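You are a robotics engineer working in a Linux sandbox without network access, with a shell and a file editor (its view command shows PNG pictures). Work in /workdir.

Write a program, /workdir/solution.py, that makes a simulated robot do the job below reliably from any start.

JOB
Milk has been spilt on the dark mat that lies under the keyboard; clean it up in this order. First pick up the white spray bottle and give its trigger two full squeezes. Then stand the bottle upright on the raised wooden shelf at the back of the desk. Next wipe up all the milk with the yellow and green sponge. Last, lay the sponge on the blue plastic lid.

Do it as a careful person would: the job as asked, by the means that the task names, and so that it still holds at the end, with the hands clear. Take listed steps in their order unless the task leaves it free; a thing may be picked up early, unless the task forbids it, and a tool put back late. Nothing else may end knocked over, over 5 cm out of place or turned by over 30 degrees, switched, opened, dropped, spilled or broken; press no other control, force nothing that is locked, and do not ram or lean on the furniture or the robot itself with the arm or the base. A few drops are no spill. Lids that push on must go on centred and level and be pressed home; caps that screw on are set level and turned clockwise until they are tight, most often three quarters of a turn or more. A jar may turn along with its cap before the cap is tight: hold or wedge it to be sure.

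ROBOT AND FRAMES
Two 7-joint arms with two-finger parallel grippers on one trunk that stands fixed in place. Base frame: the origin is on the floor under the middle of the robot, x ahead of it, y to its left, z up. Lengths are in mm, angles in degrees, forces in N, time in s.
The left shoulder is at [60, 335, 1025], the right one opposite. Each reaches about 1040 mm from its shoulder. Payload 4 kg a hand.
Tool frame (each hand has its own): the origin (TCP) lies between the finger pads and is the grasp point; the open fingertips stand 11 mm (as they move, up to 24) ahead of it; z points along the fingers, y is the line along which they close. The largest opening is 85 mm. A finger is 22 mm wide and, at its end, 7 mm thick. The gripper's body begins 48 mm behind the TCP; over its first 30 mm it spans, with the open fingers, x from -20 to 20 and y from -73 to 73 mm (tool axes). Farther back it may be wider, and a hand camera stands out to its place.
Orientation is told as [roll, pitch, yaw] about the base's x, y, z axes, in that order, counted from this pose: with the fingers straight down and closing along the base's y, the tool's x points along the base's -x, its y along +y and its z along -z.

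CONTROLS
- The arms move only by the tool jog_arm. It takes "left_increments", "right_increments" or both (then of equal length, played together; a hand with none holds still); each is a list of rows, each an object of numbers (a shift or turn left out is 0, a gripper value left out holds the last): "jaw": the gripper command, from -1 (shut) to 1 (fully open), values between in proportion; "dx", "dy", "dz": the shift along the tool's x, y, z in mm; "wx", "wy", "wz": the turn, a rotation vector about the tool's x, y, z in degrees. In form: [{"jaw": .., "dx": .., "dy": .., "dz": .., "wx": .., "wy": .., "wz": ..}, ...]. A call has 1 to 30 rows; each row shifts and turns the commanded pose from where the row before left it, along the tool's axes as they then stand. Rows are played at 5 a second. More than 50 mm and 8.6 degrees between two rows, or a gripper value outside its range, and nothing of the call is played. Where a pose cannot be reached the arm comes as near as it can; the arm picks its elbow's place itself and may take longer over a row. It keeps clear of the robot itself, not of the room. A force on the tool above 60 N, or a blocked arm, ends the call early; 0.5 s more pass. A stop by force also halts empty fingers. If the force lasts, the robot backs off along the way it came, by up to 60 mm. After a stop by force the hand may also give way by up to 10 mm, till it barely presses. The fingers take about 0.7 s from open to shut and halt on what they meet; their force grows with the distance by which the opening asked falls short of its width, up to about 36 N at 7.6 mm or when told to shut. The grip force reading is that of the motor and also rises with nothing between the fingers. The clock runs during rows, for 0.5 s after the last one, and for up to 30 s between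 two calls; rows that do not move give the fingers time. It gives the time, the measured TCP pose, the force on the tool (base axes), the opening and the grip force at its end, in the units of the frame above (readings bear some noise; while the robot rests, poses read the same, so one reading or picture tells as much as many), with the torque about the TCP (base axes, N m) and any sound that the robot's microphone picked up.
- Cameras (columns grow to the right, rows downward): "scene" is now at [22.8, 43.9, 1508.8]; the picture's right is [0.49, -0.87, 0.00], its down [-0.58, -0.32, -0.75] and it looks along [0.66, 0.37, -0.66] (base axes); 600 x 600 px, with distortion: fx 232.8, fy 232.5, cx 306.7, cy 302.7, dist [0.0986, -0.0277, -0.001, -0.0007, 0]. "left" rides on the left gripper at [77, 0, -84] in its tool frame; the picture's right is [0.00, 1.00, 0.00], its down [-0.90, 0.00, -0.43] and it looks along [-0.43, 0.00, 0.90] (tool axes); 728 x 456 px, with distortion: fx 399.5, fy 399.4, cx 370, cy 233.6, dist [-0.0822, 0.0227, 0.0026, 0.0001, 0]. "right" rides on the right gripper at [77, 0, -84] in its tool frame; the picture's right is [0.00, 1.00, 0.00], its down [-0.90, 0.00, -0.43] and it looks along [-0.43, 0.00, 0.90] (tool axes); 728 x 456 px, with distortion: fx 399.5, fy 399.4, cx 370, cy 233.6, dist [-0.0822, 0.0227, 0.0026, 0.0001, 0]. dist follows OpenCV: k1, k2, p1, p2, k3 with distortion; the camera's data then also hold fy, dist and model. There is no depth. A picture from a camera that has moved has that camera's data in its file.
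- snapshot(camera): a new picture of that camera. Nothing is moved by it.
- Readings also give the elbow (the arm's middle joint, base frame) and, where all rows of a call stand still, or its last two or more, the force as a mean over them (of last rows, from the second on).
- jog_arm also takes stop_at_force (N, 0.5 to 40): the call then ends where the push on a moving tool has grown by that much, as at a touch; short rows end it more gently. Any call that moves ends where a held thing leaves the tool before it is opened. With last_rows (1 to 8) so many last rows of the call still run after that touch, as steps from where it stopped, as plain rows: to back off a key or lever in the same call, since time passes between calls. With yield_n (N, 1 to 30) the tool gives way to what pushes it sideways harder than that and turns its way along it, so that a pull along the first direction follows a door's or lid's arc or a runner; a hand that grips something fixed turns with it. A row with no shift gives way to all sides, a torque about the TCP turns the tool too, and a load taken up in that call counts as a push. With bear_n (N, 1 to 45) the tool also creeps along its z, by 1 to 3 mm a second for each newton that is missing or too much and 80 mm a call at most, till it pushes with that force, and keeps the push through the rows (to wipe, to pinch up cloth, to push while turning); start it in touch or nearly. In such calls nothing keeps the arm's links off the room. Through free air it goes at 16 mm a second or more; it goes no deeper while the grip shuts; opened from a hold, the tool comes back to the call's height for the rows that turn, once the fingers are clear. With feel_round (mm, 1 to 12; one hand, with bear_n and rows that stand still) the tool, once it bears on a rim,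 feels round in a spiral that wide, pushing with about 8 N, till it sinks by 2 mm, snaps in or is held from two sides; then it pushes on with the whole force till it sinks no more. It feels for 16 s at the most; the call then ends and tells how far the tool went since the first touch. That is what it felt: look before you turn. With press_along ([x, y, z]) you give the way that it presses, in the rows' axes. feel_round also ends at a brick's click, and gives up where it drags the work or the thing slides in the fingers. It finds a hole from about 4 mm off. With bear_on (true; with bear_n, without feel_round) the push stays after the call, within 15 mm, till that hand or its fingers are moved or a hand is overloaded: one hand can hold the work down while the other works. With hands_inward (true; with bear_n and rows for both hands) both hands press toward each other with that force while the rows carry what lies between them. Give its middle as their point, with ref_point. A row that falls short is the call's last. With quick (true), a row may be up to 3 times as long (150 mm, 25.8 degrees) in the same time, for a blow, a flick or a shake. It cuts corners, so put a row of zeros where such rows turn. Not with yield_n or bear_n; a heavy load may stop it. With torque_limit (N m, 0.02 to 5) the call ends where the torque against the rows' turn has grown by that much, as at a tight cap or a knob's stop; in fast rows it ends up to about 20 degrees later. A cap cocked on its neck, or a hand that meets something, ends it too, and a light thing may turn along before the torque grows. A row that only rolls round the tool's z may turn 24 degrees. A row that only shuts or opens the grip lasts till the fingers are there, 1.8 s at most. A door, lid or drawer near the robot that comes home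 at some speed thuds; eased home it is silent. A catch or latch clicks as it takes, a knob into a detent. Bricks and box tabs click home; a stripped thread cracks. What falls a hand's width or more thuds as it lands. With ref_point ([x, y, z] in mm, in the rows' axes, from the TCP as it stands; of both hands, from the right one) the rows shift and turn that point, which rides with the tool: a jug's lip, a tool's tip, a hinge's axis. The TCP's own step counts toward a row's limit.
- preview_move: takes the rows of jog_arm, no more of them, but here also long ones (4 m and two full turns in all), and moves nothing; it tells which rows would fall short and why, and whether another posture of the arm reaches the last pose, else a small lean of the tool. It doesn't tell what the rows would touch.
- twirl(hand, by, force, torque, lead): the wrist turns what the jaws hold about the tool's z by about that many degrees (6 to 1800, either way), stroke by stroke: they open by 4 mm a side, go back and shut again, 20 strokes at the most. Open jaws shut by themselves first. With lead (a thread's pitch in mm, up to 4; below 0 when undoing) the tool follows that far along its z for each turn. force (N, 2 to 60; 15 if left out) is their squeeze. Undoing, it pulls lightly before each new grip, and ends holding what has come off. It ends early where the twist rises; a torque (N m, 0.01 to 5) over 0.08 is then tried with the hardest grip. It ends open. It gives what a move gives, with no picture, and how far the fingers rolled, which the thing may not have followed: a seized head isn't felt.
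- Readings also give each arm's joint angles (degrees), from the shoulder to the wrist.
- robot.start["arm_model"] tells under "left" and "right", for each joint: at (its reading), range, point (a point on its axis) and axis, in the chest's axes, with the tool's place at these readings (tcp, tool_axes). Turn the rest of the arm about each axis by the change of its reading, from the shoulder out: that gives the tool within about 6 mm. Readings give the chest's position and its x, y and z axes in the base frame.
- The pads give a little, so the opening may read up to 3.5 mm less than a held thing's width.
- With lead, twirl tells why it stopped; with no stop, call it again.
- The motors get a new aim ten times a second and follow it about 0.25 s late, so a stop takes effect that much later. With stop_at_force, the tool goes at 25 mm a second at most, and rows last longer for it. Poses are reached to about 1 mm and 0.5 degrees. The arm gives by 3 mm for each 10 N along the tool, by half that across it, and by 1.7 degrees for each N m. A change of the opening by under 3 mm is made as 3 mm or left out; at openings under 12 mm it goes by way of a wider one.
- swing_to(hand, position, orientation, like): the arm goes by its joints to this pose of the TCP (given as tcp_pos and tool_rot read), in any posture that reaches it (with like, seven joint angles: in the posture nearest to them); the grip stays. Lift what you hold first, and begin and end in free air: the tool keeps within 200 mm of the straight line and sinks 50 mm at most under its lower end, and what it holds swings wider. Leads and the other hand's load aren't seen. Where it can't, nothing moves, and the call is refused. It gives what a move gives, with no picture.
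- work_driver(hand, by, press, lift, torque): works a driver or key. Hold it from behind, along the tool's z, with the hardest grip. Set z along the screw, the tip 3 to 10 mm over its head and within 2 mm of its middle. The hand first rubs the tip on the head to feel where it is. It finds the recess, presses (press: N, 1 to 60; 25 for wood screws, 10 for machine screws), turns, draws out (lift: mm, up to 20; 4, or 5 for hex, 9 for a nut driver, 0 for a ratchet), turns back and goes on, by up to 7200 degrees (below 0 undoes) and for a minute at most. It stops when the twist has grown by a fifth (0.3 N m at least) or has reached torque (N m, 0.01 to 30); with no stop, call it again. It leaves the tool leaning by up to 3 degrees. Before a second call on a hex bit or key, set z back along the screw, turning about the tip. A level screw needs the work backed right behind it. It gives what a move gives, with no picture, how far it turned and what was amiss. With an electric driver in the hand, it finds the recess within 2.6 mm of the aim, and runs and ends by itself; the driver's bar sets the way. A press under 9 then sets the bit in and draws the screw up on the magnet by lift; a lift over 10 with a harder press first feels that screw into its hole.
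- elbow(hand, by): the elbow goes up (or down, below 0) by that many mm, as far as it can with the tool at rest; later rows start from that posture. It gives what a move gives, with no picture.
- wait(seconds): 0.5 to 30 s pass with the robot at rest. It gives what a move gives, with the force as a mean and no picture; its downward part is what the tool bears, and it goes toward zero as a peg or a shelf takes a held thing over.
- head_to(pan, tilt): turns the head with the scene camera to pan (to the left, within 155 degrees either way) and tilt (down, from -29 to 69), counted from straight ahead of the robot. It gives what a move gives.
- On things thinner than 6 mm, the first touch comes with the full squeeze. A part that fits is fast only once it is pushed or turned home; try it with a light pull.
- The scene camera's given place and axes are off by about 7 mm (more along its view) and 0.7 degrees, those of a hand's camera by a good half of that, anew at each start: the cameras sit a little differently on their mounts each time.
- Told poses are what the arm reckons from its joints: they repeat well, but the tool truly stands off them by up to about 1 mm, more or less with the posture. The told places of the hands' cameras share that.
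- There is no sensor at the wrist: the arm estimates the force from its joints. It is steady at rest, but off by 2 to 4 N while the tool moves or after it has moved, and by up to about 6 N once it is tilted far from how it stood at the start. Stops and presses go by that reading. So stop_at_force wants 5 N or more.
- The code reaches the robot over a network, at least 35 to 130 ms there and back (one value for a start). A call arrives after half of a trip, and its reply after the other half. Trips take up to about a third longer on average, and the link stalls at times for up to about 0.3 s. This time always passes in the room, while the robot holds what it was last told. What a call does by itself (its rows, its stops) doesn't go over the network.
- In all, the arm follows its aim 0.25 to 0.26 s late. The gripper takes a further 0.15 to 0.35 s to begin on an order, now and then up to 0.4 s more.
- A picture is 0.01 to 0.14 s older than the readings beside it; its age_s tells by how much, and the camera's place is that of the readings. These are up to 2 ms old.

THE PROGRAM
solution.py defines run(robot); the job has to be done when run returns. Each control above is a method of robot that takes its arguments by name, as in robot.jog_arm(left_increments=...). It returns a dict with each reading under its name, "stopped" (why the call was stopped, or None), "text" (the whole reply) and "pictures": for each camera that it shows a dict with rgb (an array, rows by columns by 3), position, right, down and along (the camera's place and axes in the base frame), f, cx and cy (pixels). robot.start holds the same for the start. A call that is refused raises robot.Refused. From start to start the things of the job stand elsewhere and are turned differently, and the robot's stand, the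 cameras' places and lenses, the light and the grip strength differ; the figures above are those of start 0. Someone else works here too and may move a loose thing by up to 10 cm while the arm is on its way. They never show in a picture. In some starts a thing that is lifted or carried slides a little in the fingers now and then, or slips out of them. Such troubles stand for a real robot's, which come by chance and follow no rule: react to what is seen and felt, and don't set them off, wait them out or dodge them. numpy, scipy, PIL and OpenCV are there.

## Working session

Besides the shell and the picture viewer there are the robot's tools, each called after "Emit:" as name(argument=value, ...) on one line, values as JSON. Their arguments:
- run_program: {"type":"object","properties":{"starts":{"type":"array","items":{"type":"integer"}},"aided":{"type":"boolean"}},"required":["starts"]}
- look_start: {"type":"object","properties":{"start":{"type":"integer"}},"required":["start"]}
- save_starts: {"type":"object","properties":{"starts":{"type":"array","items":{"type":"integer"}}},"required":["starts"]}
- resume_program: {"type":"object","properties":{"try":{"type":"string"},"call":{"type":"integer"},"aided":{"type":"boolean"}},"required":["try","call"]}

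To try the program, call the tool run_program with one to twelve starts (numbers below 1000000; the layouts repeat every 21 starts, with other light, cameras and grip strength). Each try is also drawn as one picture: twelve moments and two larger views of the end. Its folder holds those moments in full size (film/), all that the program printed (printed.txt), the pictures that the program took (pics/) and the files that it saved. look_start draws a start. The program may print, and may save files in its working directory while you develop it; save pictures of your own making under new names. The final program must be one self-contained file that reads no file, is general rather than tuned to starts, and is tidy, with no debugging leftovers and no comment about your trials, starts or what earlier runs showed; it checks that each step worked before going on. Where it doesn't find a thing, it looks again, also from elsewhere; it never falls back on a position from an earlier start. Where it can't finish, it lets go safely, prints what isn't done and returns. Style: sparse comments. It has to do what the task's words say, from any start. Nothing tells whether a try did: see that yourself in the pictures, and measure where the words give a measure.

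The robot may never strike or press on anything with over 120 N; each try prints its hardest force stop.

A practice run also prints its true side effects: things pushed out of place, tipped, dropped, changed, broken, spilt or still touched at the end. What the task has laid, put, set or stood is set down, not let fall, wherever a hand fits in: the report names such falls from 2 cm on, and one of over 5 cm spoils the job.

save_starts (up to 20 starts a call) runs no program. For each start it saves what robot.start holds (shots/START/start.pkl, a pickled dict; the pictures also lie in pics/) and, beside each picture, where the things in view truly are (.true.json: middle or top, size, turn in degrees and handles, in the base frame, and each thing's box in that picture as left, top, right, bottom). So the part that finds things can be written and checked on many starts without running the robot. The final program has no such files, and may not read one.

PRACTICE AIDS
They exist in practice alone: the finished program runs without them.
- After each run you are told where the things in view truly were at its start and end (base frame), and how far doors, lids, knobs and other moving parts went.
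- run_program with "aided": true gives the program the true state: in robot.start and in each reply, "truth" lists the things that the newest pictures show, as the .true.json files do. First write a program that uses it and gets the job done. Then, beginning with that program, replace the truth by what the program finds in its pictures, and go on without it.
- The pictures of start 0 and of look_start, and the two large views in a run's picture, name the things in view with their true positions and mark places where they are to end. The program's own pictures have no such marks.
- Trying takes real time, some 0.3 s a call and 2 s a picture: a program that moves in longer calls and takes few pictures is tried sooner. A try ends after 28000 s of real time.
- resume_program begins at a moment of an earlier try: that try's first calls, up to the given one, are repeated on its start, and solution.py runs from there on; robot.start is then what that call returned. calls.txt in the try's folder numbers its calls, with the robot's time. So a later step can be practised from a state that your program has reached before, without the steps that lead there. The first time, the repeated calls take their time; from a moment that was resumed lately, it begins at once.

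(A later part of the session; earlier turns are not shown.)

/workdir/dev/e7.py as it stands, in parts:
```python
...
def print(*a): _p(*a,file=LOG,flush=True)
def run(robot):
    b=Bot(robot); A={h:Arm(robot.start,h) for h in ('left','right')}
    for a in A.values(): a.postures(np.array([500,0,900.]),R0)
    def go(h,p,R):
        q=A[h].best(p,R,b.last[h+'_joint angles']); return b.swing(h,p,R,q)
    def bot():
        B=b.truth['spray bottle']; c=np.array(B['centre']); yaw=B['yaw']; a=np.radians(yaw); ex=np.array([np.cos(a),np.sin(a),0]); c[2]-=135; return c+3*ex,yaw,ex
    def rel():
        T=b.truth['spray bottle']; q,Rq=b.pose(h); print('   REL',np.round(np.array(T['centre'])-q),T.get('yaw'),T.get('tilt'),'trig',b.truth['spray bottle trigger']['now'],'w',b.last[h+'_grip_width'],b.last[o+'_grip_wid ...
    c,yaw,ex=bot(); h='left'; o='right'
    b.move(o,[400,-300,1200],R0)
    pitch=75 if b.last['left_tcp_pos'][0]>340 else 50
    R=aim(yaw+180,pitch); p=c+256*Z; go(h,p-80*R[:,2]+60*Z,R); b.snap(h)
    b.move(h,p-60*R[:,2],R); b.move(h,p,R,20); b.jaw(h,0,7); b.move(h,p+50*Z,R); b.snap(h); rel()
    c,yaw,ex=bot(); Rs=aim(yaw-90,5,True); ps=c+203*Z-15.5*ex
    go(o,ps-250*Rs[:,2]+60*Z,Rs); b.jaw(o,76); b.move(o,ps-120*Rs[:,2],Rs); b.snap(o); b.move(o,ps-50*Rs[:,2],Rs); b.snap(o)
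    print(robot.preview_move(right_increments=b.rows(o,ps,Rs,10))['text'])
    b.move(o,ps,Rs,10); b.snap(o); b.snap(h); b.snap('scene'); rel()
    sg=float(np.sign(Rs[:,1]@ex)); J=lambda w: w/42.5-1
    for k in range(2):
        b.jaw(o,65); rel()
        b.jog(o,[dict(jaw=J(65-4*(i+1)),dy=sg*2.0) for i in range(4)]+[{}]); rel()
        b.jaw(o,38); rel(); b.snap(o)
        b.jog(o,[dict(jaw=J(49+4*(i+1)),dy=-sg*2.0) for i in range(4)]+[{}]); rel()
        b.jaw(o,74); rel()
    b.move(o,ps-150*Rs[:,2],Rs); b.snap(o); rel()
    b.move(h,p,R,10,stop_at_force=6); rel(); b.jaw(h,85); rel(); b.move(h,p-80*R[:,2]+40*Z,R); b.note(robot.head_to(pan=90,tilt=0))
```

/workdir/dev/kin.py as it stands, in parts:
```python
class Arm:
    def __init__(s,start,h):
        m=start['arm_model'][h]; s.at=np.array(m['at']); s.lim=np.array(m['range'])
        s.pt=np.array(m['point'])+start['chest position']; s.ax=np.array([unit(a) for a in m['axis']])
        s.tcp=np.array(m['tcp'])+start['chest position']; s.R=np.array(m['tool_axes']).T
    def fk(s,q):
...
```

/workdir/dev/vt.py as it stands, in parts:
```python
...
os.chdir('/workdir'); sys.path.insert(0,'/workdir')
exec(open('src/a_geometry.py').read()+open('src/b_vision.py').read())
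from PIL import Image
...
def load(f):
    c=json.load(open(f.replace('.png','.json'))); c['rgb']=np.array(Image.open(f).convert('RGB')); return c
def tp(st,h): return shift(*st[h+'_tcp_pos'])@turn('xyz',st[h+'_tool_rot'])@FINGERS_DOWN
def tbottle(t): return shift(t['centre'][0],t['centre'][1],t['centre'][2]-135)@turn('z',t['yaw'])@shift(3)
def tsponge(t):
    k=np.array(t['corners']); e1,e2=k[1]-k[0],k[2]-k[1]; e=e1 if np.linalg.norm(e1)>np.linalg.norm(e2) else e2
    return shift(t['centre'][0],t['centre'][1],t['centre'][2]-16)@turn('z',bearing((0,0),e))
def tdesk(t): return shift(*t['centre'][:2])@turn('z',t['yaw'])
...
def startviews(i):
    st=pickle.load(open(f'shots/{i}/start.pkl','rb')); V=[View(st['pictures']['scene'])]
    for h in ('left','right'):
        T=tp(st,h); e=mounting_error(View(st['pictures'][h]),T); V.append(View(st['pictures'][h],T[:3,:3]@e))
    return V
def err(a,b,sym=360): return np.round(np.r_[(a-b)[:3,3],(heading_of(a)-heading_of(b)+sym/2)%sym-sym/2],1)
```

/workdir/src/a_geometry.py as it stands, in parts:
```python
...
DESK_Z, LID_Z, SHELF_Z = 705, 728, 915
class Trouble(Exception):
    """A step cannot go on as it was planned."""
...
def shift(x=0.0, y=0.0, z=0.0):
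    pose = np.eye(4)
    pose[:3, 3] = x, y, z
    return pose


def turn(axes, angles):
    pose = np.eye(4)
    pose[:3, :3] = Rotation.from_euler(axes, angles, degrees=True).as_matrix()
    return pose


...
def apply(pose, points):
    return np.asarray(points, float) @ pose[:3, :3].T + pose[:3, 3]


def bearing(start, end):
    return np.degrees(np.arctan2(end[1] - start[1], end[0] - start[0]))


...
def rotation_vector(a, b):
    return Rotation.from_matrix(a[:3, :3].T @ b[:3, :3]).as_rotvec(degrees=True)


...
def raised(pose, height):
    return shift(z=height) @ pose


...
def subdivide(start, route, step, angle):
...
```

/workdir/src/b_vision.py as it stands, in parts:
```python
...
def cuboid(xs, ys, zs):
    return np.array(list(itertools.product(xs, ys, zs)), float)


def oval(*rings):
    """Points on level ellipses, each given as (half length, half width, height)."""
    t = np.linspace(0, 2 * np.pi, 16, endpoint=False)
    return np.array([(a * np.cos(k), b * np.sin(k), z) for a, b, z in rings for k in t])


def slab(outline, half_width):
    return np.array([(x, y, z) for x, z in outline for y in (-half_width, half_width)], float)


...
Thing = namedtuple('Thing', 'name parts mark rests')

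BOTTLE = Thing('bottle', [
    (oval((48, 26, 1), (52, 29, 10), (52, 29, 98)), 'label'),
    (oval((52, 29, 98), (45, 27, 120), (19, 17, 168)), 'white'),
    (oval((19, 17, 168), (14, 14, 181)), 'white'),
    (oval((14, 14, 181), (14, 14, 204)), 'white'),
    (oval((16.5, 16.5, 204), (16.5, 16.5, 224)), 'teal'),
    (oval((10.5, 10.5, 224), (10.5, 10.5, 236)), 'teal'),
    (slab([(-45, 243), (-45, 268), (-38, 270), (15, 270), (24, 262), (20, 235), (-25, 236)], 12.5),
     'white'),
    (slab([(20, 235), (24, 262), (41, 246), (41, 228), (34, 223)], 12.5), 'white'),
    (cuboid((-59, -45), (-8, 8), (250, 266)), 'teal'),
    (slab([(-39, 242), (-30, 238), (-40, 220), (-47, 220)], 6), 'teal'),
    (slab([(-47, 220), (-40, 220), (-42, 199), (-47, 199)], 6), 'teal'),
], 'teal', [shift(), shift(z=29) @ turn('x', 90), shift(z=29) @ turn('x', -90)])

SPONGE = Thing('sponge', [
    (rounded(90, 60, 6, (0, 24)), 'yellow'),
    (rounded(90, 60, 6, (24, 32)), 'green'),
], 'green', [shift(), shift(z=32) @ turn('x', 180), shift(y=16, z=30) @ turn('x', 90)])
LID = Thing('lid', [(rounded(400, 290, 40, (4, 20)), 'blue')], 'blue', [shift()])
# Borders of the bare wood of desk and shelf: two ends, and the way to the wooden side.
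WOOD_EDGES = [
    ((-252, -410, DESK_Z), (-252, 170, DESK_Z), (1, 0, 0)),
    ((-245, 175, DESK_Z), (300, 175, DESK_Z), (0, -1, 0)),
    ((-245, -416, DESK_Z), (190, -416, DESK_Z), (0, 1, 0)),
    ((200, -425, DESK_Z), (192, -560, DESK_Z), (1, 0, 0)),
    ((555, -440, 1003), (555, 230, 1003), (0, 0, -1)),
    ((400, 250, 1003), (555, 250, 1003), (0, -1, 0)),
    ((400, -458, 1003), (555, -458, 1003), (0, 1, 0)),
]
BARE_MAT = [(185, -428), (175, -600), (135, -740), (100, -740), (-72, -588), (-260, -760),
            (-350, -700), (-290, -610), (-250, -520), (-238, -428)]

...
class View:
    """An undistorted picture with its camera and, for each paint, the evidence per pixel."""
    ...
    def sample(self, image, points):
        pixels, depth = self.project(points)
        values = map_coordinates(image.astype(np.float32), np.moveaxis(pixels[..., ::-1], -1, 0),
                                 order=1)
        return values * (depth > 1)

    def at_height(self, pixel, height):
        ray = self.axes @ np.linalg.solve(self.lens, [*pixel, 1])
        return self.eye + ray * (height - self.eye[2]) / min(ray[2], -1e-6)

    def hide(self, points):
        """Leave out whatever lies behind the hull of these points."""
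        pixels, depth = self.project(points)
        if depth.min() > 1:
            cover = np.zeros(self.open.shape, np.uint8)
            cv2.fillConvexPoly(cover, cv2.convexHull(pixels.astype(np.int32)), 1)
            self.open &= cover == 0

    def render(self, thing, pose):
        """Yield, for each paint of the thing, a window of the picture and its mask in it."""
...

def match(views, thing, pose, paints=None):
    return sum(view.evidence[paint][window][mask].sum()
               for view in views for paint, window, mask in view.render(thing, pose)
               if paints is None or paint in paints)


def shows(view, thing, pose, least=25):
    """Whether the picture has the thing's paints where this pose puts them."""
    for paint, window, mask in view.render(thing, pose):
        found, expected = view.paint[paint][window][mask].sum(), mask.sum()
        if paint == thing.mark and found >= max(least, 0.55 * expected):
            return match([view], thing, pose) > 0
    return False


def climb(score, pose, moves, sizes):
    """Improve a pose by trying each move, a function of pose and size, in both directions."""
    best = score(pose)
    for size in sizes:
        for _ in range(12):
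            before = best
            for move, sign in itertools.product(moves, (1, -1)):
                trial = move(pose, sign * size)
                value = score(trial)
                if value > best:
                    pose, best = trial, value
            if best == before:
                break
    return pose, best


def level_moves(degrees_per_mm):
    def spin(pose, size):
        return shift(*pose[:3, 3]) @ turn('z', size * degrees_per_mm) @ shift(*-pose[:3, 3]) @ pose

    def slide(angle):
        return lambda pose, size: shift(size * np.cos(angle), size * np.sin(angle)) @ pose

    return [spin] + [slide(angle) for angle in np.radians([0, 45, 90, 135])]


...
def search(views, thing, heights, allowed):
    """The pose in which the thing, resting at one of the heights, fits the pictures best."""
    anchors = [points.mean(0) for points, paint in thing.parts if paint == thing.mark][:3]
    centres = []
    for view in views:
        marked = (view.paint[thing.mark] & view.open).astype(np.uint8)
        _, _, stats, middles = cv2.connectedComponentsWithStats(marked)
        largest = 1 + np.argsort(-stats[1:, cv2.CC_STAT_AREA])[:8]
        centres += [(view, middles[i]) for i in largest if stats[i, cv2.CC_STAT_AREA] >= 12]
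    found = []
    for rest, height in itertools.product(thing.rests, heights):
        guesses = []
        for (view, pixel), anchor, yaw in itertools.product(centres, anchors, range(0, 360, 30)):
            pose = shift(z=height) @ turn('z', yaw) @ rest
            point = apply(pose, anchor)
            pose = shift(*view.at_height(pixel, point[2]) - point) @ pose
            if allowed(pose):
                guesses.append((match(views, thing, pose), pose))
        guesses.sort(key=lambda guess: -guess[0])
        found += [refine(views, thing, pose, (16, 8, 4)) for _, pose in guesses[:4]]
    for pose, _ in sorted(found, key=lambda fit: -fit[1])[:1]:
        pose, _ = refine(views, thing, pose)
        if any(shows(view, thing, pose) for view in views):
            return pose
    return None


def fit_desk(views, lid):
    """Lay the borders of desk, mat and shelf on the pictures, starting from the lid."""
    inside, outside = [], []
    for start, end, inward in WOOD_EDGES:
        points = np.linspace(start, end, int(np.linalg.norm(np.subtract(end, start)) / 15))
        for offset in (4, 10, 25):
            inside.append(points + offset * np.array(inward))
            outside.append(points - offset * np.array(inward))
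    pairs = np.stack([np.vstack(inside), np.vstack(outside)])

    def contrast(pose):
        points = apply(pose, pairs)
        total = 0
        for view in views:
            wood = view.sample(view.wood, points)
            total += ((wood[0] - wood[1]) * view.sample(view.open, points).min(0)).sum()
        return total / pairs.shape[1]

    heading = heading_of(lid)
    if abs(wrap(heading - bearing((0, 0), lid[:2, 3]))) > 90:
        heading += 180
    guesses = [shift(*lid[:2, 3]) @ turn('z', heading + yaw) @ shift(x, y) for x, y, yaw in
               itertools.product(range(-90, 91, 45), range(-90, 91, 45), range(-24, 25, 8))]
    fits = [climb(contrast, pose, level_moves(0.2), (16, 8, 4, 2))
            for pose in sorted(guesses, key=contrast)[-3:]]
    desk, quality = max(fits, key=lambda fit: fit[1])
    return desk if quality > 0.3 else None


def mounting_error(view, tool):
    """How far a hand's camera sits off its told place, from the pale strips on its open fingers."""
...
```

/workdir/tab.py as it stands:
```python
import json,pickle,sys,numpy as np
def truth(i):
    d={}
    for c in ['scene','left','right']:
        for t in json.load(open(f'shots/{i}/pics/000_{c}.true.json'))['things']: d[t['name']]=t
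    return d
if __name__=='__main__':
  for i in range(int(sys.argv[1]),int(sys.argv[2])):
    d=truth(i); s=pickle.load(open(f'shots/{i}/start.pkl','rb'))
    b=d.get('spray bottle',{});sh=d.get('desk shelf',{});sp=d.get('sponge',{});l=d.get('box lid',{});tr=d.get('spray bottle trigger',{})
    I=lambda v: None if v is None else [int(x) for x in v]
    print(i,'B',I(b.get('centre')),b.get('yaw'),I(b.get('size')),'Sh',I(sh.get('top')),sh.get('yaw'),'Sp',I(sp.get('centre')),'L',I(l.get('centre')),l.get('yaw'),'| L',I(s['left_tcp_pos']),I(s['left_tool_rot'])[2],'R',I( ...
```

View /workdir/pics/m.png

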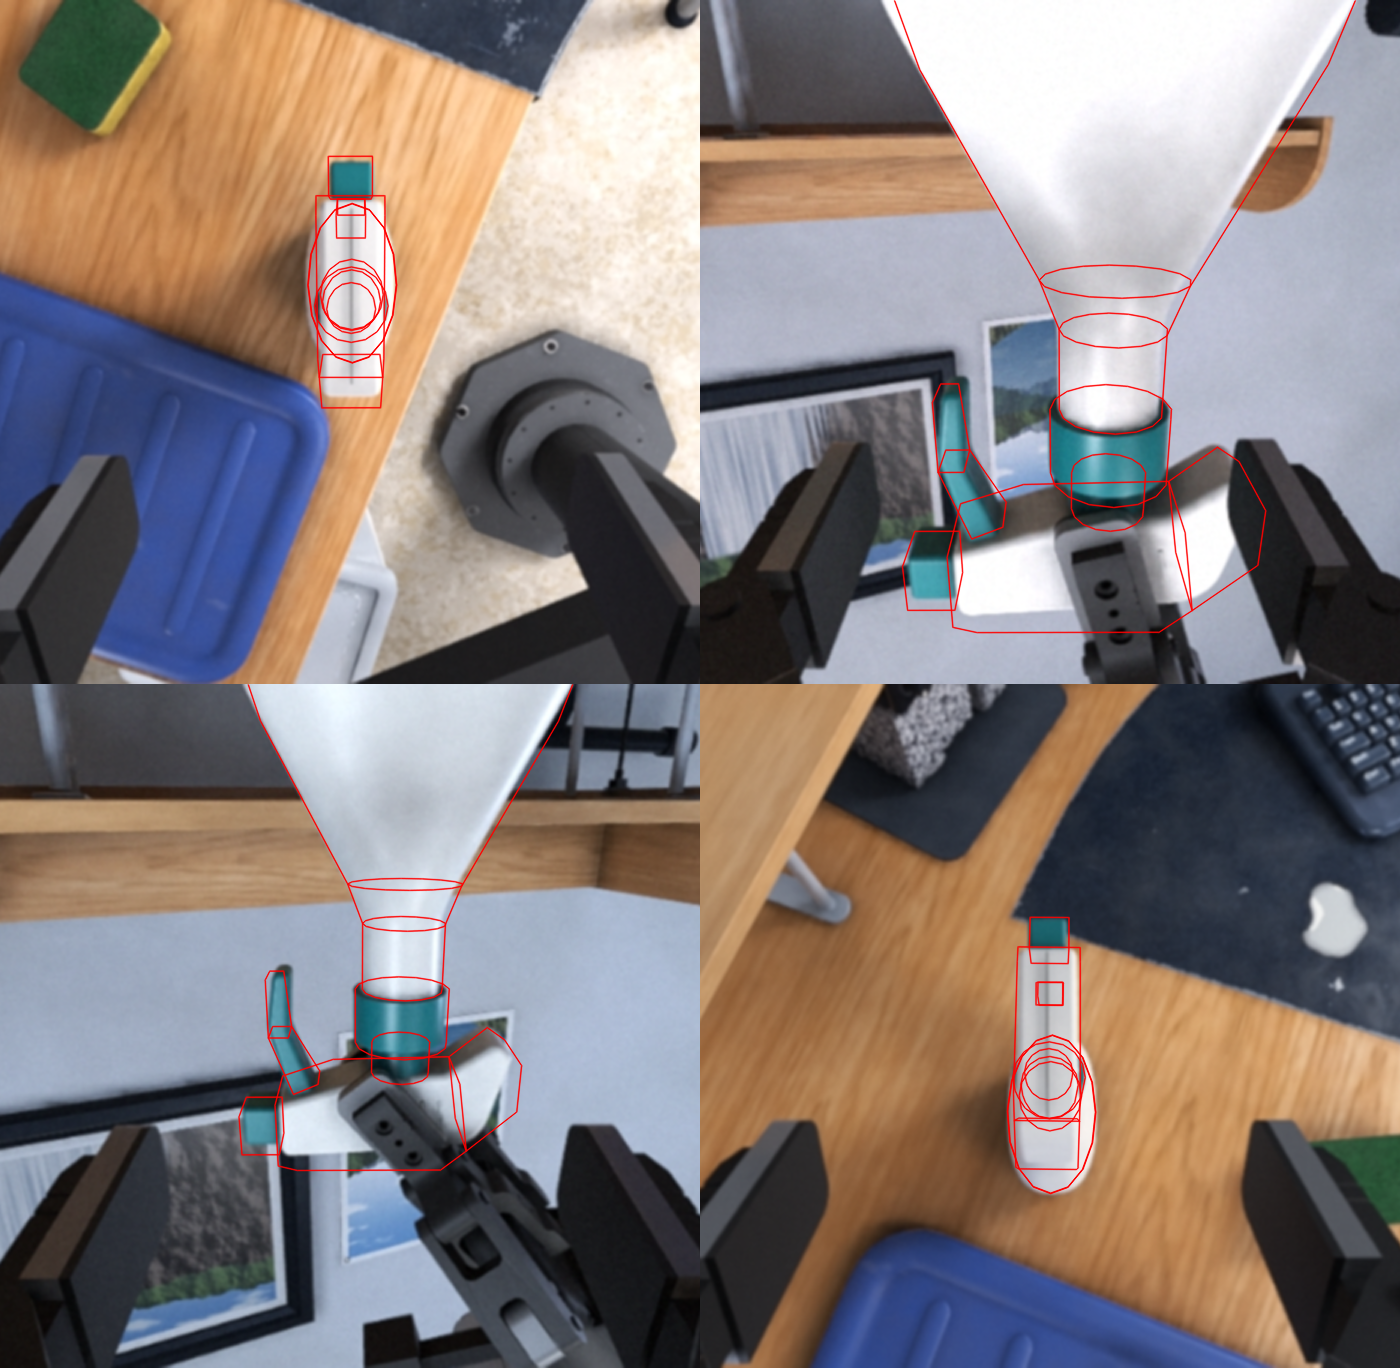

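```bash
cd /workdir && python3 - <<'E'
s=open('src/b_vision.py').read()
a=s.index("BOTTLE = Thing("); b=s.index("SPONGE = Thing(")
s=s[:a]+"""BOTTLE = Thing('bottle', [
    (oval((49, 27, 1), (52, 29, 10), (52, 29, 98)), 'label'),
    (oval((52, 29, 98), (45, 27, 122), (18.5, 17, 171)), 'white'),
    (oval((18.5, 17, 171), (14, 14, 184)), 'white'),
    (oval((14, 14, 184), (14, 14, 207)), 'white'),
    (oval((16.3, 16.3, 207), (16.3, 16.3, 227)), 'teal'),
    (cuboid((-58, -45), (-7.5, 7.5), (253, 267)), 'teal'),
    (slab([(-47, 223), (-41, 223), (-42, 201), (-47, 201)], 6), 'teal'),
    (slab([(-39, 244), (-30, 240), (-41, 223), (-47, 223)], 6), 'teal'),
    (oval((10.5, 10.5, 227), (10.5, 10.5, 238)), 'teal'),
    (slab([(-45, 247), (-45, 269), (18, 269), (18, 237), (-22, 239)], 12), 'white'),
    (slab([(18, 237), (18, 269), (27, 261), (40, 233), (34, 227)], 12), 'white'),
], 'teal', [shift(), shift(z=29) @ turn('x', 90), shift(z=29) @ turn('x', -90)])

"""+s[b:]
a=s.index("WOOD_EDGES = ["); b=s.index("BARE_MAT")
s=s[:a]+"""WOOD_EDGES = [
    ((-252, -410, DESK_Z), (-252, 165, DESK_Z), (1, 0, 0)),
    ((-245, 169, DESK_Z), (300, 169, DESK_Z), (0, -1, 0)),
    ((-245, -422, DESK_Z), (190, -413, DESK_Z), (0, 1, 0)),
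    ((203, -425, DESK_Z), (192, -560, DESK_Z), (1, 0, 0)),
    ((555, -450, 1008), (555, 240, 1008), (0, 0, -1)),
    ((400, 254, 1003), (555, 254, 1003), (0, -1, 0)),
    ((400, -467, 1003), (555, -467, 1003), (0, 1, 0)),
]
"""+s[b:]
s=s.replace("(-250, -520), (-238, -428)]","(-250, -520), (-238, -434)]")
open('src/b_vision.py','w').write(s)
E
cd dev && cat > t7.py <<'E'
exec(open('/workdir/dev/vt.py').read())
import multiprocessing as mp
def one(i):
    t0=time.time(); V=startviews(i); T=truth(i); t1=time.time()
    lid=search(V,LID,[DESK_Z],lambda p:np.linalg.norm(p[:2,3])<1300); t2=time.time()
    D=fit_desk(V,lid); t3=time.time()
    def ok(p):
        u,v,_=apply(np.linalg.inv(D),p[:3,3]); return -280<u<400 and -700<v<200
    B=search(V,BOTTLE,[DESK_Z],ok); t4=time.time(); S=search(V,SPONGE,[DESK_Z],ok); t5=time.time()
    return f"{i} lid {err(lid,tdesk(T['box lid']),180)[[0,1,3]]} desk {err(D,tdesk(T['box lid']))[[0,1,3]]} B {None if B is None else err(B,tbottle(T['spray bottle']))} S {None if S is None else err(S,tsponge(T['sponge']),180)} t {np.round(np.diff([t0,t1,t2,t3,t4,t5]),1)}"
cv2.setNumThreads(1)
with mp.Pool(2) as p:
    for r in p.imap(one,range(40)): print(r,flush=True)
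E
OMP_NUM_THREADS=1 python3 t7.py
```

```text
0 lid [-2.6  4.7 -0. ] desk [-0.3  8.7 -0.4] B [-2.8  4.   0.   6.5] S [-3.1  5.3  0.  -1.3] t [0.6 0.1 0.2 1.2 0.4]
1 lid [-4.5 -1.7  0. ] desk [ 0.5  1.4 -0.4] B [ 1.2 -3.2  0.  -0.8] S [-6.2  0.8  0.   0.2] t [0.6 0.2 0.3 1.1 0.3]
2 lid [-0.8 -2.1  0. ] desk [-0.1 -1.4  0. ] B [-1.7 -2.6  0.   2.8] S [-0.6 -1.1  0.  -2. ] t [0.5 0.2 0.2 1.7 0.3]
3 lid [-0.4 -0.8 -0. ] desk [-7.7  2.2 -0. ] B None S [-1.4 -2.2  0.  -1.5] t [0.5 0.1 0.2 1.1 0.3]
4 lid [0.3 1.5 0. ] desk [-1.2  2.9  0. ] B None S [ 1.8 -1.8  0.  -0.1] t [0.5 0.2 0.2 1.6 0.3]
5 lid [-0.5 -2.2 -0.8] desk [ 6.  -0.8 -0.4] B [-4.2 -1.3  0.  -1.5] S [-2.4  0.4  0.  -0.9] t [0.5 0.2 0.3 0.8 0.2]
6 lid [-0.8  1.5  0. ] desk [-9.4 16.1  0. ] B None S [2.2 0.3 0.  2.3] t [0.5 0.1 0.3 1.2 0.3]
7 lid [-1.2  3.7 -0. ] desk [-5.4  5.8  0.4] B [-0.2 -0.2  0.  -1. ] S [-3.9  3.1  0.   1.8] t [0.5 0.2 0.3 1.1 0.3]
8 lid [ 0.1 -0.1 -0. ] desk [ 0.7 -1.5 -0. ] B [0.  0.6 0.  4.5] S [ 0.6 -1.2  0.   0.2] t [0.5 0.2 0.3 2.  0.4]
9 lid [-2.3 -0.7 -0. ] desk [-2.3 -0.7  0.4] B [2.3 0.2 0.  2.2] S [ 1.7 -2.4  0.  -2.3] t [0.5 0.2 0.2 1.7 0.4]
10 lid [ 2.  -3.1  0. ] desk [ 3.3 -3.8 -0.4] B None S [ 4.9 -4.8  0.  -2.8] t [0.5 0.1 0.3 1.3 0.3]
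11 lid [ 1.4 -1.7 -0. ] desk [ 4.9 -0.6 -0. ] B None S [ 1.5 -2.6  0.  -0.6] t [0.5 0.1 0.3 1.7 0.3]
12 lid [-1.7 -1.6 -0. ] desk [-5.2 -5.1  0. ] B [-2.1 -0.7  0.  -1.3] S [-0.6 -0.9  0.  -0.4] t [0.5 0.1 0.3 1.8 0.4]
13 lid [ 1.2 -1.6  0. ] desk [0.  4.3 0. ] B None S [-1.7 -2.3  0.  -0.5] t [0.5 0.2 0.2 1.5 0.3]
14 lid [ 1.9 -1.3  0.7] desk [-0.4 -2.3  0.3] B [ 1.2 -1.2  0.  -3. ] S [ 3.  -1.8  0.  -1.2] t [0.6 0.2 0.3 1.7 0.3]
15 lid [ 1.   1.6 -0. ] desk [1.  1.6 0.4] B [ 2.   0.   0.  -0.5] S [ 5.2  0.1  0.  -2. ] t [0.5 0.1 0.2 1.3 0.3]
16 lid [-1.7  0.6 -0. ] desk [-6.6 -3.6  0.4] B [ 1.1  0.6  0.  -0.5] S [-0.6 -0.3  0.   1.9] t [0.5 0.2 0.2 1.9 0.3]
17 lid [-4.3 -0.2 -0. ] desk [ 0.6  4.8 -0. ] B [-1.  -0.2  0.   3.2] S [-2.1 -0.   0.  -1. ] t [0.5 0.1 0.3 1.1 0.3]
18 lid [-3.8  1.7  0.7] desk [-3.8  1.7  0.8] B [0.2 6.3 0.  6. ] S [0.3 2.3 0.  0.7] t [0.5 0.2 0.2 1.8 0.4]
19 lid [-3.6 -3.4 -0. ] desk [-2.3 -2.8 -0. ] B None S [ 0.7 -5.3  0.  -1.3] t [0.5 0.1 0.3 1.5 0.4]
20 lid [-0.8 -1.3  0. ] desk [-2.7  4.6  0. ] B None S None t [0.5 0.2 0.3 1.5 0.3]
21 lid [-2.  -0.9 -0. ] desk [-2.  -4.9  0.4] B [-3.7  0.3  0.   2. ] S [ 1.1 -2.3  0.   0.2] t [0.5 0.2 0.2 1.1 0.3]
22 lid [ 1.6 -6.5 -0. ] desk [ 3.4 -2.2 -0. ] B [ 0.1 -1.5  0.  -2.2] S [ 2.6 -4.5  0.  -0.6] t [0.5 0.1 0.3 1.2 0.3]
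23 lid [ 1. -5.  0.] desk [ 3.1 -8.6  0.4] B [ 3.5 -5.2  0.  -2.5] S [ 2.  -5.5  0.   0. ] t [0.5 0.1 0.2 1.7 0.3]
24 lid [ 1.2  3.4 -0. ] desk [ 1.2  7.4 -0.4] B [-1.8  3.8  0.   1. ] S [-0.1  2.6  0.   1.9] t [0.5 0.2 0.2 1.1 0.3]
25 lid [-1.   1.2 -0. ] desk [-0.7 -0.5 -0. ] B [-3.  -0.1  0.  -0. ] S [1.7 0.3 0.  0.6] t [0.5 0.2 0.2 1.7 0.3]
26 lid [ 0.3 -2.1  0. ] desk [-5.3  5.6  0. ] B None S [ 1.6  0.3  0.  -0.2] t [0.5 0.2 0.3 0.9 0.3]
27 lid [-0.7  0.7  0. ] desk [13.2 12.3  0. ] B [-1.1  0.1  0.  -2.8] S [3.  1.8 0.  0.8] t [0.5 0.1 0.3 1.3 0.4]
28 lid [-3.1  1.  -0. ] desk [-3.1  1.  -0. ] B [-5.6  1.6  0.  -0.2] S [1.  1.2 0.  4. ] t [0.6 0.2 0.3 1.2 0.3]
29 lid [-2.2 -3.7  0. ] desk [-6.2 -3.7  0. ] B [ 1.  -4.8  0.   0. ] S [-1.5 -9.1  0.  -1.3] t [0.5 0.1 0.3 2.2 0.4]
30 lid [ 2.2 -2.  -0. ] desk [ 1.5 -2.7 -0. ] B [ 1.1 -2.3  0.  -0.8] S [ 1.6 -2.2  0.  -0.1] t [0.5 0.2 0.3 1.4 0.3]
31 lid [ 2.2  5.6 -0. ] desk [-1.8  5.6  0.8] B [6.7 3.7 0.  0.2] S [2.8 3.9 0.  2.4] t [0.5 0.1 0.3 1.3 0.3]
32 lid [6.7 1.2 0. ] desk [6.7 1.2 0.4] B [ 9.2 -1.5  0.   0. ] S [ 7.6 -1.3  0.   0.3] t [0.5 0.1 0.2 1.5 0.3]
33 lid [-1.9 -1.   0. ] desk [-0.4 -1.   0. ] B [-2.2  0.2  0.   1.7] S [-3.  -1.9  0.  -1.1] t [0.5 0.1 0.2 1.7 0.4]
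34 lid [-5.   2.2  0. ] desk [-5.6  3.6  0.4] B None S [-4.4  3.6  0.  -1.2] t [0.5 0.1 0.2 1.3 0.3]
35 lid [0.8 0.6 0. ] desk [-2.  -2.3  0.4] B [ 0.8 -1.7  0.  -1.5] S [-0.5 -0.2  0.   0.3] t [0.5 0.1 0.3 1.3 0.3]
36 lid [-0.6  0.1  0. ] desk [ 0.8  4.3 -0.4] B None S [-1.5 -0.9  0.  -2. ] t [0.5 0.2 0.3 1.2 0.3]
37 lid [-3.1 -1.9  0. ] desk [-6.6 -5.4  0. ] B [-1.7 -2.5  0.  -3.5] S [-2.3 -3.5  0.  -0.4] t [0.6 0.1 0.2 2.3 0.3]
38 lid [-1.5 -1.4  0. ] desk [ 6.  -2.8 -0.4] B [-5.7 -3.2  0.  -2. ] S [ 0.6 -0.9  0.   1.4] t [0.5 0.2 0.3 1.4 0.3]
39 lid [ 2.3 -0.2 -0. ] desk [ 2.6 -6.8 -0. ] B [ 5.  -5.2  0.  -1.5] S [ 5.3  2.8  0.  -1.6] t [0.5 0.1 0.3 1.6 0.4]
```

```bash
cd /workdir/src && python3 - <<'E'
s=open('b_vision.py').read()
a=s.index("def match("); b=s.index("def fit_desk")
s=s[:a]+'''def match(views, thing, pose, paints=None):
    return sum(view.evidence[paint][window][mask].sum()
               for view in views for paint, window, mask in view.render(thing, pose)
               if paints is None or paint in paints)


def shows(view, thing, pose):
    """Whether the picture has the thing's paints where this pose puts them."""
    for paint, window, mask in view.render(thing, pose):
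        if paint == thing.mark and view.paint[paint][window][mask].sum() >= max(25, 0.55 * mask.sum()):
            return match([view], thing, pose) > 0
    return False


def climb(score, pose, moves, sizes):
    """Improve a pose by trying each move, a function of pose and size, in both directions."""
    best = score(pose)
    for size in sizes:
        for _ in range(12):
            before = best
            for move, sign in itertools.product(moves, (1, -1)):
                trial = move(pose, sign * size)
                value = score(trial)
                if value > best:
                    pose, best = trial, value
            if best == before:
                break
    return pose, best


def level_moves(degrees_per_mm):
    def spin(pose, size):
        return shift(*pose[:3, 3]) @ turn('z', size * degrees_per_mm) @ shift(*-pose[:3, 3]) @ pose

    def slide(angle):
        return lambda pose, size: shift(size * np.cos(angle), size * np.sin(angle)) @ pose

    return [spin] + [slide(angle) for angle in np.radians([0, 45, 90, 135])]


def search(views, thing, supported, hint=None):
    """The resting pose of the thing that fits the pictures best, or None if none fits."""
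    def score(pose):
        return match(views, thing, pose)

    anchors = [points.mean(0) for points, paint in thing.parts if paint == thing.mark][:3]
    blobs = []
    for view in views:
        marked = (view.paint[thing.mark] & view.open).astype(np.uint8)
        _, _, stats, middles = cv2.connectedComponentsWithStats(marked)
        largest = 1 + np.argsort(-stats[1:, cv2.CC_STAT_AREA])[:6]
        blobs += [(view, middles[i]) for i in largest if stats[i, cv2.CC_STAT_AREA] >= 12]
    starts = [] if hint is None else [hint]
    for rest in thing.rests:
        guesses = []
        for yaw, height in itertools.product(range(0, 360, 30), (DESK_Z, LID_Z, SHELF_Z)):
            turned = shift(z=height) @ turn('z', yaw) @ rest
            for (view, pixel), anchor in itertools.product(blobs, apply(turned, anchors)):
                pose = shift(*view.at_height(pixel, anchor[2]) - anchor) @ turned
                if supported(pose, height):
                    guesses.append(pose)
        starts += sorted(guesses, key=score)[-4 if rest is thing.rests[0] else -2:]
    if not starts:
        return None
    fits = [climb(score, pose, level_moves(1.5), (12, 6, 3)) for pose in starts]
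    pose, _ = climb(score, max(fits, key=lambda fit: fit[1])[0], level_moves(1.5), (3, 1.5, 0.7))
    return pose if any(shows(view, thing, pose) for view in views) else None


def hanging_pose(view, expected):
    """The bottle's pose in a grip on its head, where it may have slid and swung."""
    moves = [lambda pose, size: pose @ shift(x=size), lambda pose, size: pose @ shift(z=size),
             lambda pose, size: pose @ shift(z=215) @ turn('y', size) @ shift(z=-215)]
    fits = [climb(lambda pose: match([view], BOTTLE, pose, ['teal']), raised(expected, -sag),
                  moves, (4, 2, 1, 0.5)) for sag in (0, 10, 20)]
    pose, _ = max(fits, key=lambda fit: fit[1])
    return pose if shows(view, BOTTLE, pose) else None


'''+s[b:]
s+='''class MatMap:
    """The bare part of the mat as seen from straight above, one pixel to the mm."""

    def __init__(self, view, desk):
        outline = np.array(BARE_MAT)
        low, high = outline.min(0), outline.max(0)
        xs, ys = np.meshgrid(np.arange(low[0], high[0]), np.arange(low[1], high[1]))
        self.points = apply(desk, np.stack([xs, ys, np.full(xs.shape, DESK_Z + 1)], -1))
        bare = cv2.fillPoly(np.zeros(xs.shape, np.uint8), [(outline - low).astype(np.int32)], 1)
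        self.seen = (bare > 0) & (view.sample(view.open, self.points) > 0.99)
        self.shade = view.sample(view.rgb.min(2), self.points)

    def patches(self, mask, least_area):
        count, labels, stats, _ = cv2.connectedComponentsWithStats(mask.astype(np.uint8))
        return [labels == i for i in range(1, count) if stats[i, cv2.CC_STAT_AREA] >= least_area]

    def puddles(self):
        """Solid pale patches with a sharp rim, unlike worn flecks or glare."""
        def disc(size):
            return cv2.getStructuringElement(cv2.MORPH_ELLIPSE, (size, size))

        if not self.seen.any():
            return []
        shade = np.where(self.seen, self.shade, np.median(self.shade[self.seen])).astype(np.uint8)
        above = cv2.morphologyEx(shade, cv2.MORPH_TOPHAT, np.ones((121, 121), np.uint8))
        solid = cv2.morphologyEx(above, cv2.MORPH_OPEN, disc(15))
        found = []
        for patch in self.patches(solid > max(30, 0.55 * solid.max()), 250):
            patch = patch.astype(np.uint8)
            rim = cv2.dilate(patch, disc(17)) > cv2.dilate(patch, disc(9))
            if self.seen[rim].mean() > 0.8 and np.median(shade[patch > 0]) > 1.4 * np.median(shade[rim]):
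                found.append(patch > 0)
        return found

    def leftovers(self, before, puddles):
        """Film and beads of milk, told from the mat's own marks by the picture before wiping."""
        wet = cv2.dilate(np.any(puddles, 0).astype(np.uint8), np.ones((9, 9), np.uint8))
        near = cv2.dilate(wet, np.ones((121, 121), np.uint8)).astype(bool) & self.seen & before.seen
        dry = near & (wet == 0)
        clean = cv2.inpaint(before.shade.astype(np.uint8), wet, 7, cv2.INPAINT_TELEA)
        shade = self.shade * np.median(before.shade[dry]) / np.median(self.shade[dry])
        excess = shade - cv2.dilate(clean, np.ones((5, 5), np.uint8))
        film = cv2.blur(np.clip(excess, -20, 20), (11, 11)) > 8
        return self.patches(film & near, 150) + self.patches((excess > 35) & near, 2)


'''
open('b_vision.py','w').write(s)
E
cat > c_arm.py <<'E'
# ---------------------------------------------------------------- obstacles

def block(frame, low, high, pad=0.0):
    """A box between two corners in a frame, grown all round by pad."""
    low, high = np.array(low, float), np.array(high, float)
    return frame @ shift(*(low + high) / 2), (high - low) / 2, pad


def rod(start, end, radius):
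    line = end - start
    frame = shift(*start) @ turn('yz', [np.degrees(np.arctan2(np.hypot(*line[:2]), line[2])),
                                        bearing(start, end)])
    return block(frame, (0, 0, 0), (0, 0, np.linalg.norm(line)), radius)


def furniture(desk):
    keyboard = desk @ shift(-76, -600) @ turn('z', -45)
    monitor = desk @ shift(260, -700) @ turn('z', -45)
    return [
        block(desk, (-1200, -1500, 0), (600, 600, DESK_Z)),
        block(desk, (275, -467, DESK_Z), (560, 255, SHELF_Z)),
        block(desk, (275, -470, SHELF_Z), (560, -440, 1010)),
        block(desk, (275, 228, SHELF_Z), (560, 258, 1010)),
        block(desk, (535, -467, SHELF_Z), (560, 255, 1010)),
        block(desk, (590, -1500, 0), (700, 1000, 2500)),
        block(desk, (250, -730, DESK_Z), (600, -470, 1030)),
        rod(apply(desk, (23, 50, 821)), apply(desk, (-4, 450, 832)), 30),
        block(keyboard, (0, -480, DESK_Z), (220, 0, 740)),
        block(monitor, (-40, -640, DESK_Z), (200, 40, 1200)),
    ]


TRUNK = [
    block(shift(), (-130, -520, 0), (190, 520, 745)),
    rod(np.array([60, 335, 745.]), np.array([60, 335, 1025.]), 55),
    rod(np.array([60, -335, 745.]), np.array([60, -335, 1025.]), 55),
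    rod(np.array([-40, 0, 745.]), np.array([-40, 0, 1500.]), 60),
    rod(np.array([0, 0, 1450.]), np.array([0, 0, 1550.]), 100),
]

# Balls as (x, y, z, radius): a hand in its tool frame, and the loads in their own frames.
HAND_BALLS = np.array([(0, 46, 0, 12), (0, -46, 0, 12), (0, 52, -58, 24), (0, -52, -58, 24),
                       (77, 0, -96, 32), (0, 0, -90, 44), (0, 0, -165, 66), (0, 0, -240, 52)], float)
LOAD_BALLS = {
    'bottle': np.array([(24, 0, 48, 32), (-24, 0, 48, 32), (20, 0, 100, 33), (-20, 0, 100, 33),
                        (0, 0, 160, 28), (18, 0, 245, 30), (-35, 0, 240, 30)], float),
    'sponge': np.array([(x, y, 27, 12) for x in (-38, 0, 38) for y in (-22, 0, 22)], float),
}


def moved(pose, balls):
    return np.column_stack([apply(pose, balls[:, :3]), balls[:, 3]])


class Obstacles:
    def __init__(self, blocks):
        frames, halves, self.pads = map(np.array, zip(*blocks))
        self.axes = np.hstack(list(frames[:, :3, :3]))
        self.offsets = np.einsum('mj,mji->mi', frames[:, :3, 3], frames[:, :3, :3]).ravel()
        self.halves = halves.ravel()

    def clearance(self, centres, radii):
        beyond = np.maximum(np.abs(centres @ self.axes - self.offsets) - self.halves, 0) ** 2
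        distances = np.sqrt(beyond[..., 0::3] + beyond[..., 1::3] + beyond[..., 2::3]) - self.pads
        return (distances.min(-1) - radii).min(-1)


# ---------------------------------------------------------------- arms

class Arm:
    """Kinematics of one arm, for many postures at once."""

    def __init__(self, model, chest):
        self.reference = np.array(model['at'], float)
        self.low, self.high = np.array(model['range'], float).T
        self.points = apply(chest, model['point'])
        axes = np.array(model['axis'], float) @ chest[:3, :3].T
        self.axes = axes / np.linalg.norm(axes, axis=1)[:, None]
        self.skews = np.array([np.cross(np.eye(3), axis) for axis in self.axes])
        self.tool = shift(*model['tcp'])
        self.tool[:3, :3] = np.array(model['tool_axes']).T
        self.tool = chest @ self.tool
        tool, joints, axes = (part[0] for part in self.forward(np.zeros((1, 7))))
        self.shoulder, self.upright = joints[1], tool[:3, :3]
        self.upper, self.fore, self.hand = np.diff([*joints[[1, 3, 5], 2], tool[2, 3]])
        self.signs = np.round(axes[:, 1] + axes[:, 2])

    def forward(self, q):
        """Tool poses, and a point on each joint's axis with its direction."""
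        angles = np.radians(q - self.reference)[..., None, None]
        turns = np.eye(3) + np.sin(angles) * self.skews + (1 - np.cos(angles)) * (self.skews @ self.skews)
        steps = np.tile(np.eye(4), (len(q), 7, 1, 1))
        steps[..., :3, :3] = turns
        steps[..., :3, 3] = self.points - np.einsum('njab,jb->nja', turns, self.points)
        for i in range(1, 7):
            steps[:, i] = steps[:, i - 1] @ steps[:, i]
        joints = np.einsum('njab,jb->nja', steps[..., :3, :3], self.points) + steps[..., :3, 3]
        return steps[:, 6] @ self.tool, joints, np.einsum('njab,jb->nja', steps[..., :3, :3], self.axes)

    def stretch(self, pose):
        return np.linalg.norm(pose[:3, 3] - self.hand * pose[:3, 2] - self.shoulder)

    def reaches(self, route, spare=0):
        return all(255 + spare < self.stretch(pose) < self.upper + self.fore - 12 - spare for pose in route)

    def postures(self, pose):
        """Joint angles for a tool pose, with the elbow at places all round its upper arc."""
        if not self.reaches([pose]):
            return np.zeros((0, 7))
        wrist = pose[:3, 3] - self.hand * pose[:3, 2] - self.shoulder
        length = np.linalg.norm(wrist)
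        line = wrist / length
        side = np.cross(line, (0, 0, 1))
        side /= np.linalg.norm(side)
        along = (self.upper ** 2 - self.fore ** 2 + length ** 2) / (2 * length)
        swivel, lean, bend = cuboid(np.radians(np.arange(-90, 91, 15)), (1, -1), (1, -1)).T
        elbow = along * line + np.sqrt(self.upper ** 2 - along ** 2) * (
            np.outer(np.cos(swivel), np.cross(side, line)) + np.outer(np.sin(swivel), side))

        def polar(direction, sign):
            return np.column_stack([np.arctan2(sign * direction[:, 1], sign * direction[:, 0]),
                                    sign * np.arccos(np.clip(direction[:, 2], -1, 1))])

        first = polar(elbow / self.upper, lean)
        frame = Rotation.from_euler('ZY', first)
        second = polar(frame.inv().apply(wrist - elbow) / self.fore, 1)
        frame = frame * Rotation.from_euler('ZY', second)
        rest = frame.inv().as_matrix() @ pose[:3, :3] @ self.upright.T
        roll = np.arctan2(bend * rest[:, 2, 1], -bend * rest[:, 2, 0])
        q = np.degrees(np.column_stack([first, second, polar(rest[:, :, 2], bend), roll])) * self.signs
        return q[self.room(q) > 3]

    def room(self, q):
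        return np.minimum(q - self.low, self.high - q).min(1)

    def clearance(self, q, obstacles, load=None):
        tool, joints, _ = self.forward(q)
        balls = HAND_BALLS if load is None else np.vstack([HAND_BALLS, load])
        hand = np.einsum('nab,kb->nka', tool[:, :3, :3], balls[:, :3]) + tool[:, None, :3, 3]
        shoulder, elbow, wrist = joints[:, 1:2], joints[:, 3:4], joints[:, 5:6]
        upper = shoulder + np.array([0.45, 0.65, 0.85, 1])[:, None] * (elbow - shoulder)
        fore = elbow + np.array([0.25, 0.5, 0.75, 1])[:, None] * (wrist - elbow)
        radii = np.r_[np.full(4, 70), np.full(4, 62), balls[:, 3]]
        own = np.linalg.norm(hand[:, :, None] - upper[:, None], axis=-1).min(2) - balls[:, 3] - 65
        return np.minimum(obstacles.clearance(np.hstack([upper, fore, hand]), radii), own.min(1))

    def follow(self, q, start, route, obstacles, load=None):
        """Play straight moves from each posture, as the controller would.

        Returns the end postures and their merit, which is -inf where the route fails.
        """
        q = np.array(q, float).reshape(-1, 7)
        slack = np.tile([30.0, 15.0, 20.0], (len(q), 1))
        alive = np.arange(len(q) if self.reaches(route) else 0)
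        for pose in subdivide(start, route, 45, 10):
            if not len(alive):
                break
            now = q[alive]
            for _ in range(3):
                tool, joints, axes = self.forward(now)
                error = np.hstack([(pose[:3, 3] - tool[:, :3, 3]) / 300,
                                   np.cross(tool[:, :3, :3], pose[:3, :3], axis=-2).sum(2) / 2])
                jacobian = np.concatenate([np.cross(axes, tool[:, None, :3, 3] - joints) / 300, axes], 2)
                gram = jacobian.transpose(0, 2, 1) @ jacobian + 1e-3 * np.eye(6)
                now = now + np.degrees(jacobian @ np.linalg.solve(gram, error[..., None]))[..., 0]
            q[alive] = now
            slack[alive] = np.minimum(slack[alive], np.column_stack(
                [self.room(now), self.clearance(now, obstacles, load), np.abs(now[:, 5])]))
            alive = alive[(slack[alive, 0] > 2) & (slack[alive, 1] > 0) & (np.abs(error).max(1) < 0.015)]
        merit = np.full(len(q), -np.inf)
        merit[alive] = slack[alive] @ (1, 1.5, 0.5)
        return q, merit

    def blocks(self, q):
        tool, joints, _ = (part[0] for part in self.forward(np.array([q])))
        return ([rod(joints[1], joints[3], 65), rod(joints[3], joints[5], 58)]
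                + [block(tool, ball[:3], ball[:3], ball[3]) for ball in HAND_BALLS])


class Hand:
    """One arm with its gripper and camera."""

    def __init__(self, robot, name, readings):
        self.robot, self.name, self.readings = robot, name, readings
        chest = shift(*readings['chest position'])
        self.arm = Arm(readings['arm_model'][name], chest)
        self.camera_error = mounting_error(View(readings['pictures'][name]), self.pose)

    @property
    def pose(self):
        return (shift(*self.readings[self.name + '_tcp_pos'])
                @ turn('xyz', self.readings[self.name + '_tool_rot']) @ FINGERS_DOWN)

    @property
    def joints(self):
        return np.array(self.readings[self.name + '_joint angles'], float)

    @property
    def width(self):
        return self.readings[self.name + '_grip_width']

    @property
    def grip(self):
        return self.readings[self.name + '_grip_force']

    def view(self, picture=None):
        picture = picture or self.robot.snapshot(camera=self.name)['pictures'][self.name]
        view = View(picture, self.pose[:3, :3] @ self.camera_error)
        for side in (1, -1):
            pad = side * (self.width / 2 + np.array([0.5, 12]))
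            view.hide(apply(self.pose, cuboid((-11, 12), pad, (-30, 24 - 0.13 * self.width))))
            view.hide(apply(self.pose, cuboid((-15, 20), (pad[1] - side * 8, side * 75), (-55, -15))))
        return view

    def play(self, poses, openings=None, **options):
        """One row to each pose; returns why the call was stopped, if it was."""
        rows, last = [], self.pose
        for index, pose in enumerate(poses):
            step = np.r_[(np.linalg.inv(last) @ pose)[:3, 3], rotation_vector(last, pose)]
            rows.append(dict(zip(('dx', 'dy', 'dz', 'wx', 'wy', 'wz'), step.tolist())))
            if openings is not None:
                rows[-1]['jaw'] = float(np.clip(openings[index] / 42.5 - 1, -1, 1))
            last = pose
        reply = self.robot.jog_arm(**{self.name + '_increments': rows}, **options)
        self.readings.update(reply)
        return reply['stopped']

    def jaw(self, opening):
        self.play([self.pose] * 6, [opening] * 6)

    def glide(self, route, step=40, angle=7):
        poses = subdivide(self.pose, route, step, angle)
        for first in range(0, len(poses), 30):
            stopped = self.play(poses[first:first + 30])
            distance, swing = gap(self.pose, poses[first:first + 30][-1])
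            if stopped or distance > 9 or swing > 1.5 + 0.25 * min(angle, 7):
                raise Trouble(f'the {self.name} arm did not get there: {stopped or "it fell short"}')

    def feel(self, pose, force, step=3):
        """Move toward a pose until something pushes back; returns whether it did."""
        return bool(self.play(subdivide(self.pose, [pose], step, 3)[:30], stop_at_force=force))

    def swing(self, goal):
        """Go straight in joint space, in pieces short enough to keep to that line."""
        start = self.joints
        count = int(np.ceil(np.abs(goal - start).max() / 45))
        for q in np.linspace(start, goal, count + 1)[1:]:
            pose = self.arm.forward(q[None])[0][0]
            angles = Rotation.from_matrix((pose @ FINGERS_DOWN)[:3, :3]).as_euler('xyz', degrees=True)
            try:
                reply = self.robot.swing_to(hand=self.name, position=pose[:3, 3].tolist(),
                                            orientation=angles.tolist(), like=q.tolist())
            except self.robot.Refused:
                return False
            self.readings.update(reply)
            if reply['stopped']:
                raise Trouble(f'the {self.name} arm was stopped: {reply["stopped"]}')
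        return True


E
python3 - <<'E'
import pickle
s=pickle.load(open('/workdir/shots/0/start.pkl','rb')); print([k for k in s]); print(s['chest axes'], s['pictures']['scene'].keys())
E
grep -h -i -m3 "stop" /workdir/runs/007_start92/log.txt /workdir/runs/006_start60/log.txt | cut -c1-300
```

```text
['stopped', 'text', 'time', 'left_tcp_pos', 'left_tool_rot', 'left_ft_force', 'left_ft_torque', 'left_grip_width', 'left_grip_force', 'left_joint angles', 'left_elbow', 'right_tcp_pos', 'right_tool_rot', 'right_ft_force', 'right_ft_torque', 'right_grip_width', 'right_grip_force', 'right_joint angles', 'right_elbow', 'chest position', 'chest axes', 'head pan, tilt', 'pictures', 'arm_model']
[[1.0, 0.0, 0.0], [0.0, 1.0, 0.0], [0.0, 0.0, 1.0]] dict_keys(['position', 'right', 'down', 'along', 'f', 'cx', 'cy', 'fy', 'dist', 'model', 'age_s', 'rgb'])
STOP stopped in row 3 (left hand): the held thing left the tool; the commanded pose is now the measured one
STOP stopped in row 2 (left hand): the force on the tool passed its limit at 78 N (the readings are from after the stop); the commanded pose is now the measured one
   REL spray bottle [ -15.   -4. -156.] -47.0 1 w 0.0 32.0 z 996 t 33.8 tops so far: 1, the hardest at 78 N stopped in row 2 (left hand): the force on the tool passed its limit at 78 N (the readings are from after the stop); the commanded pose is now the measured one
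```

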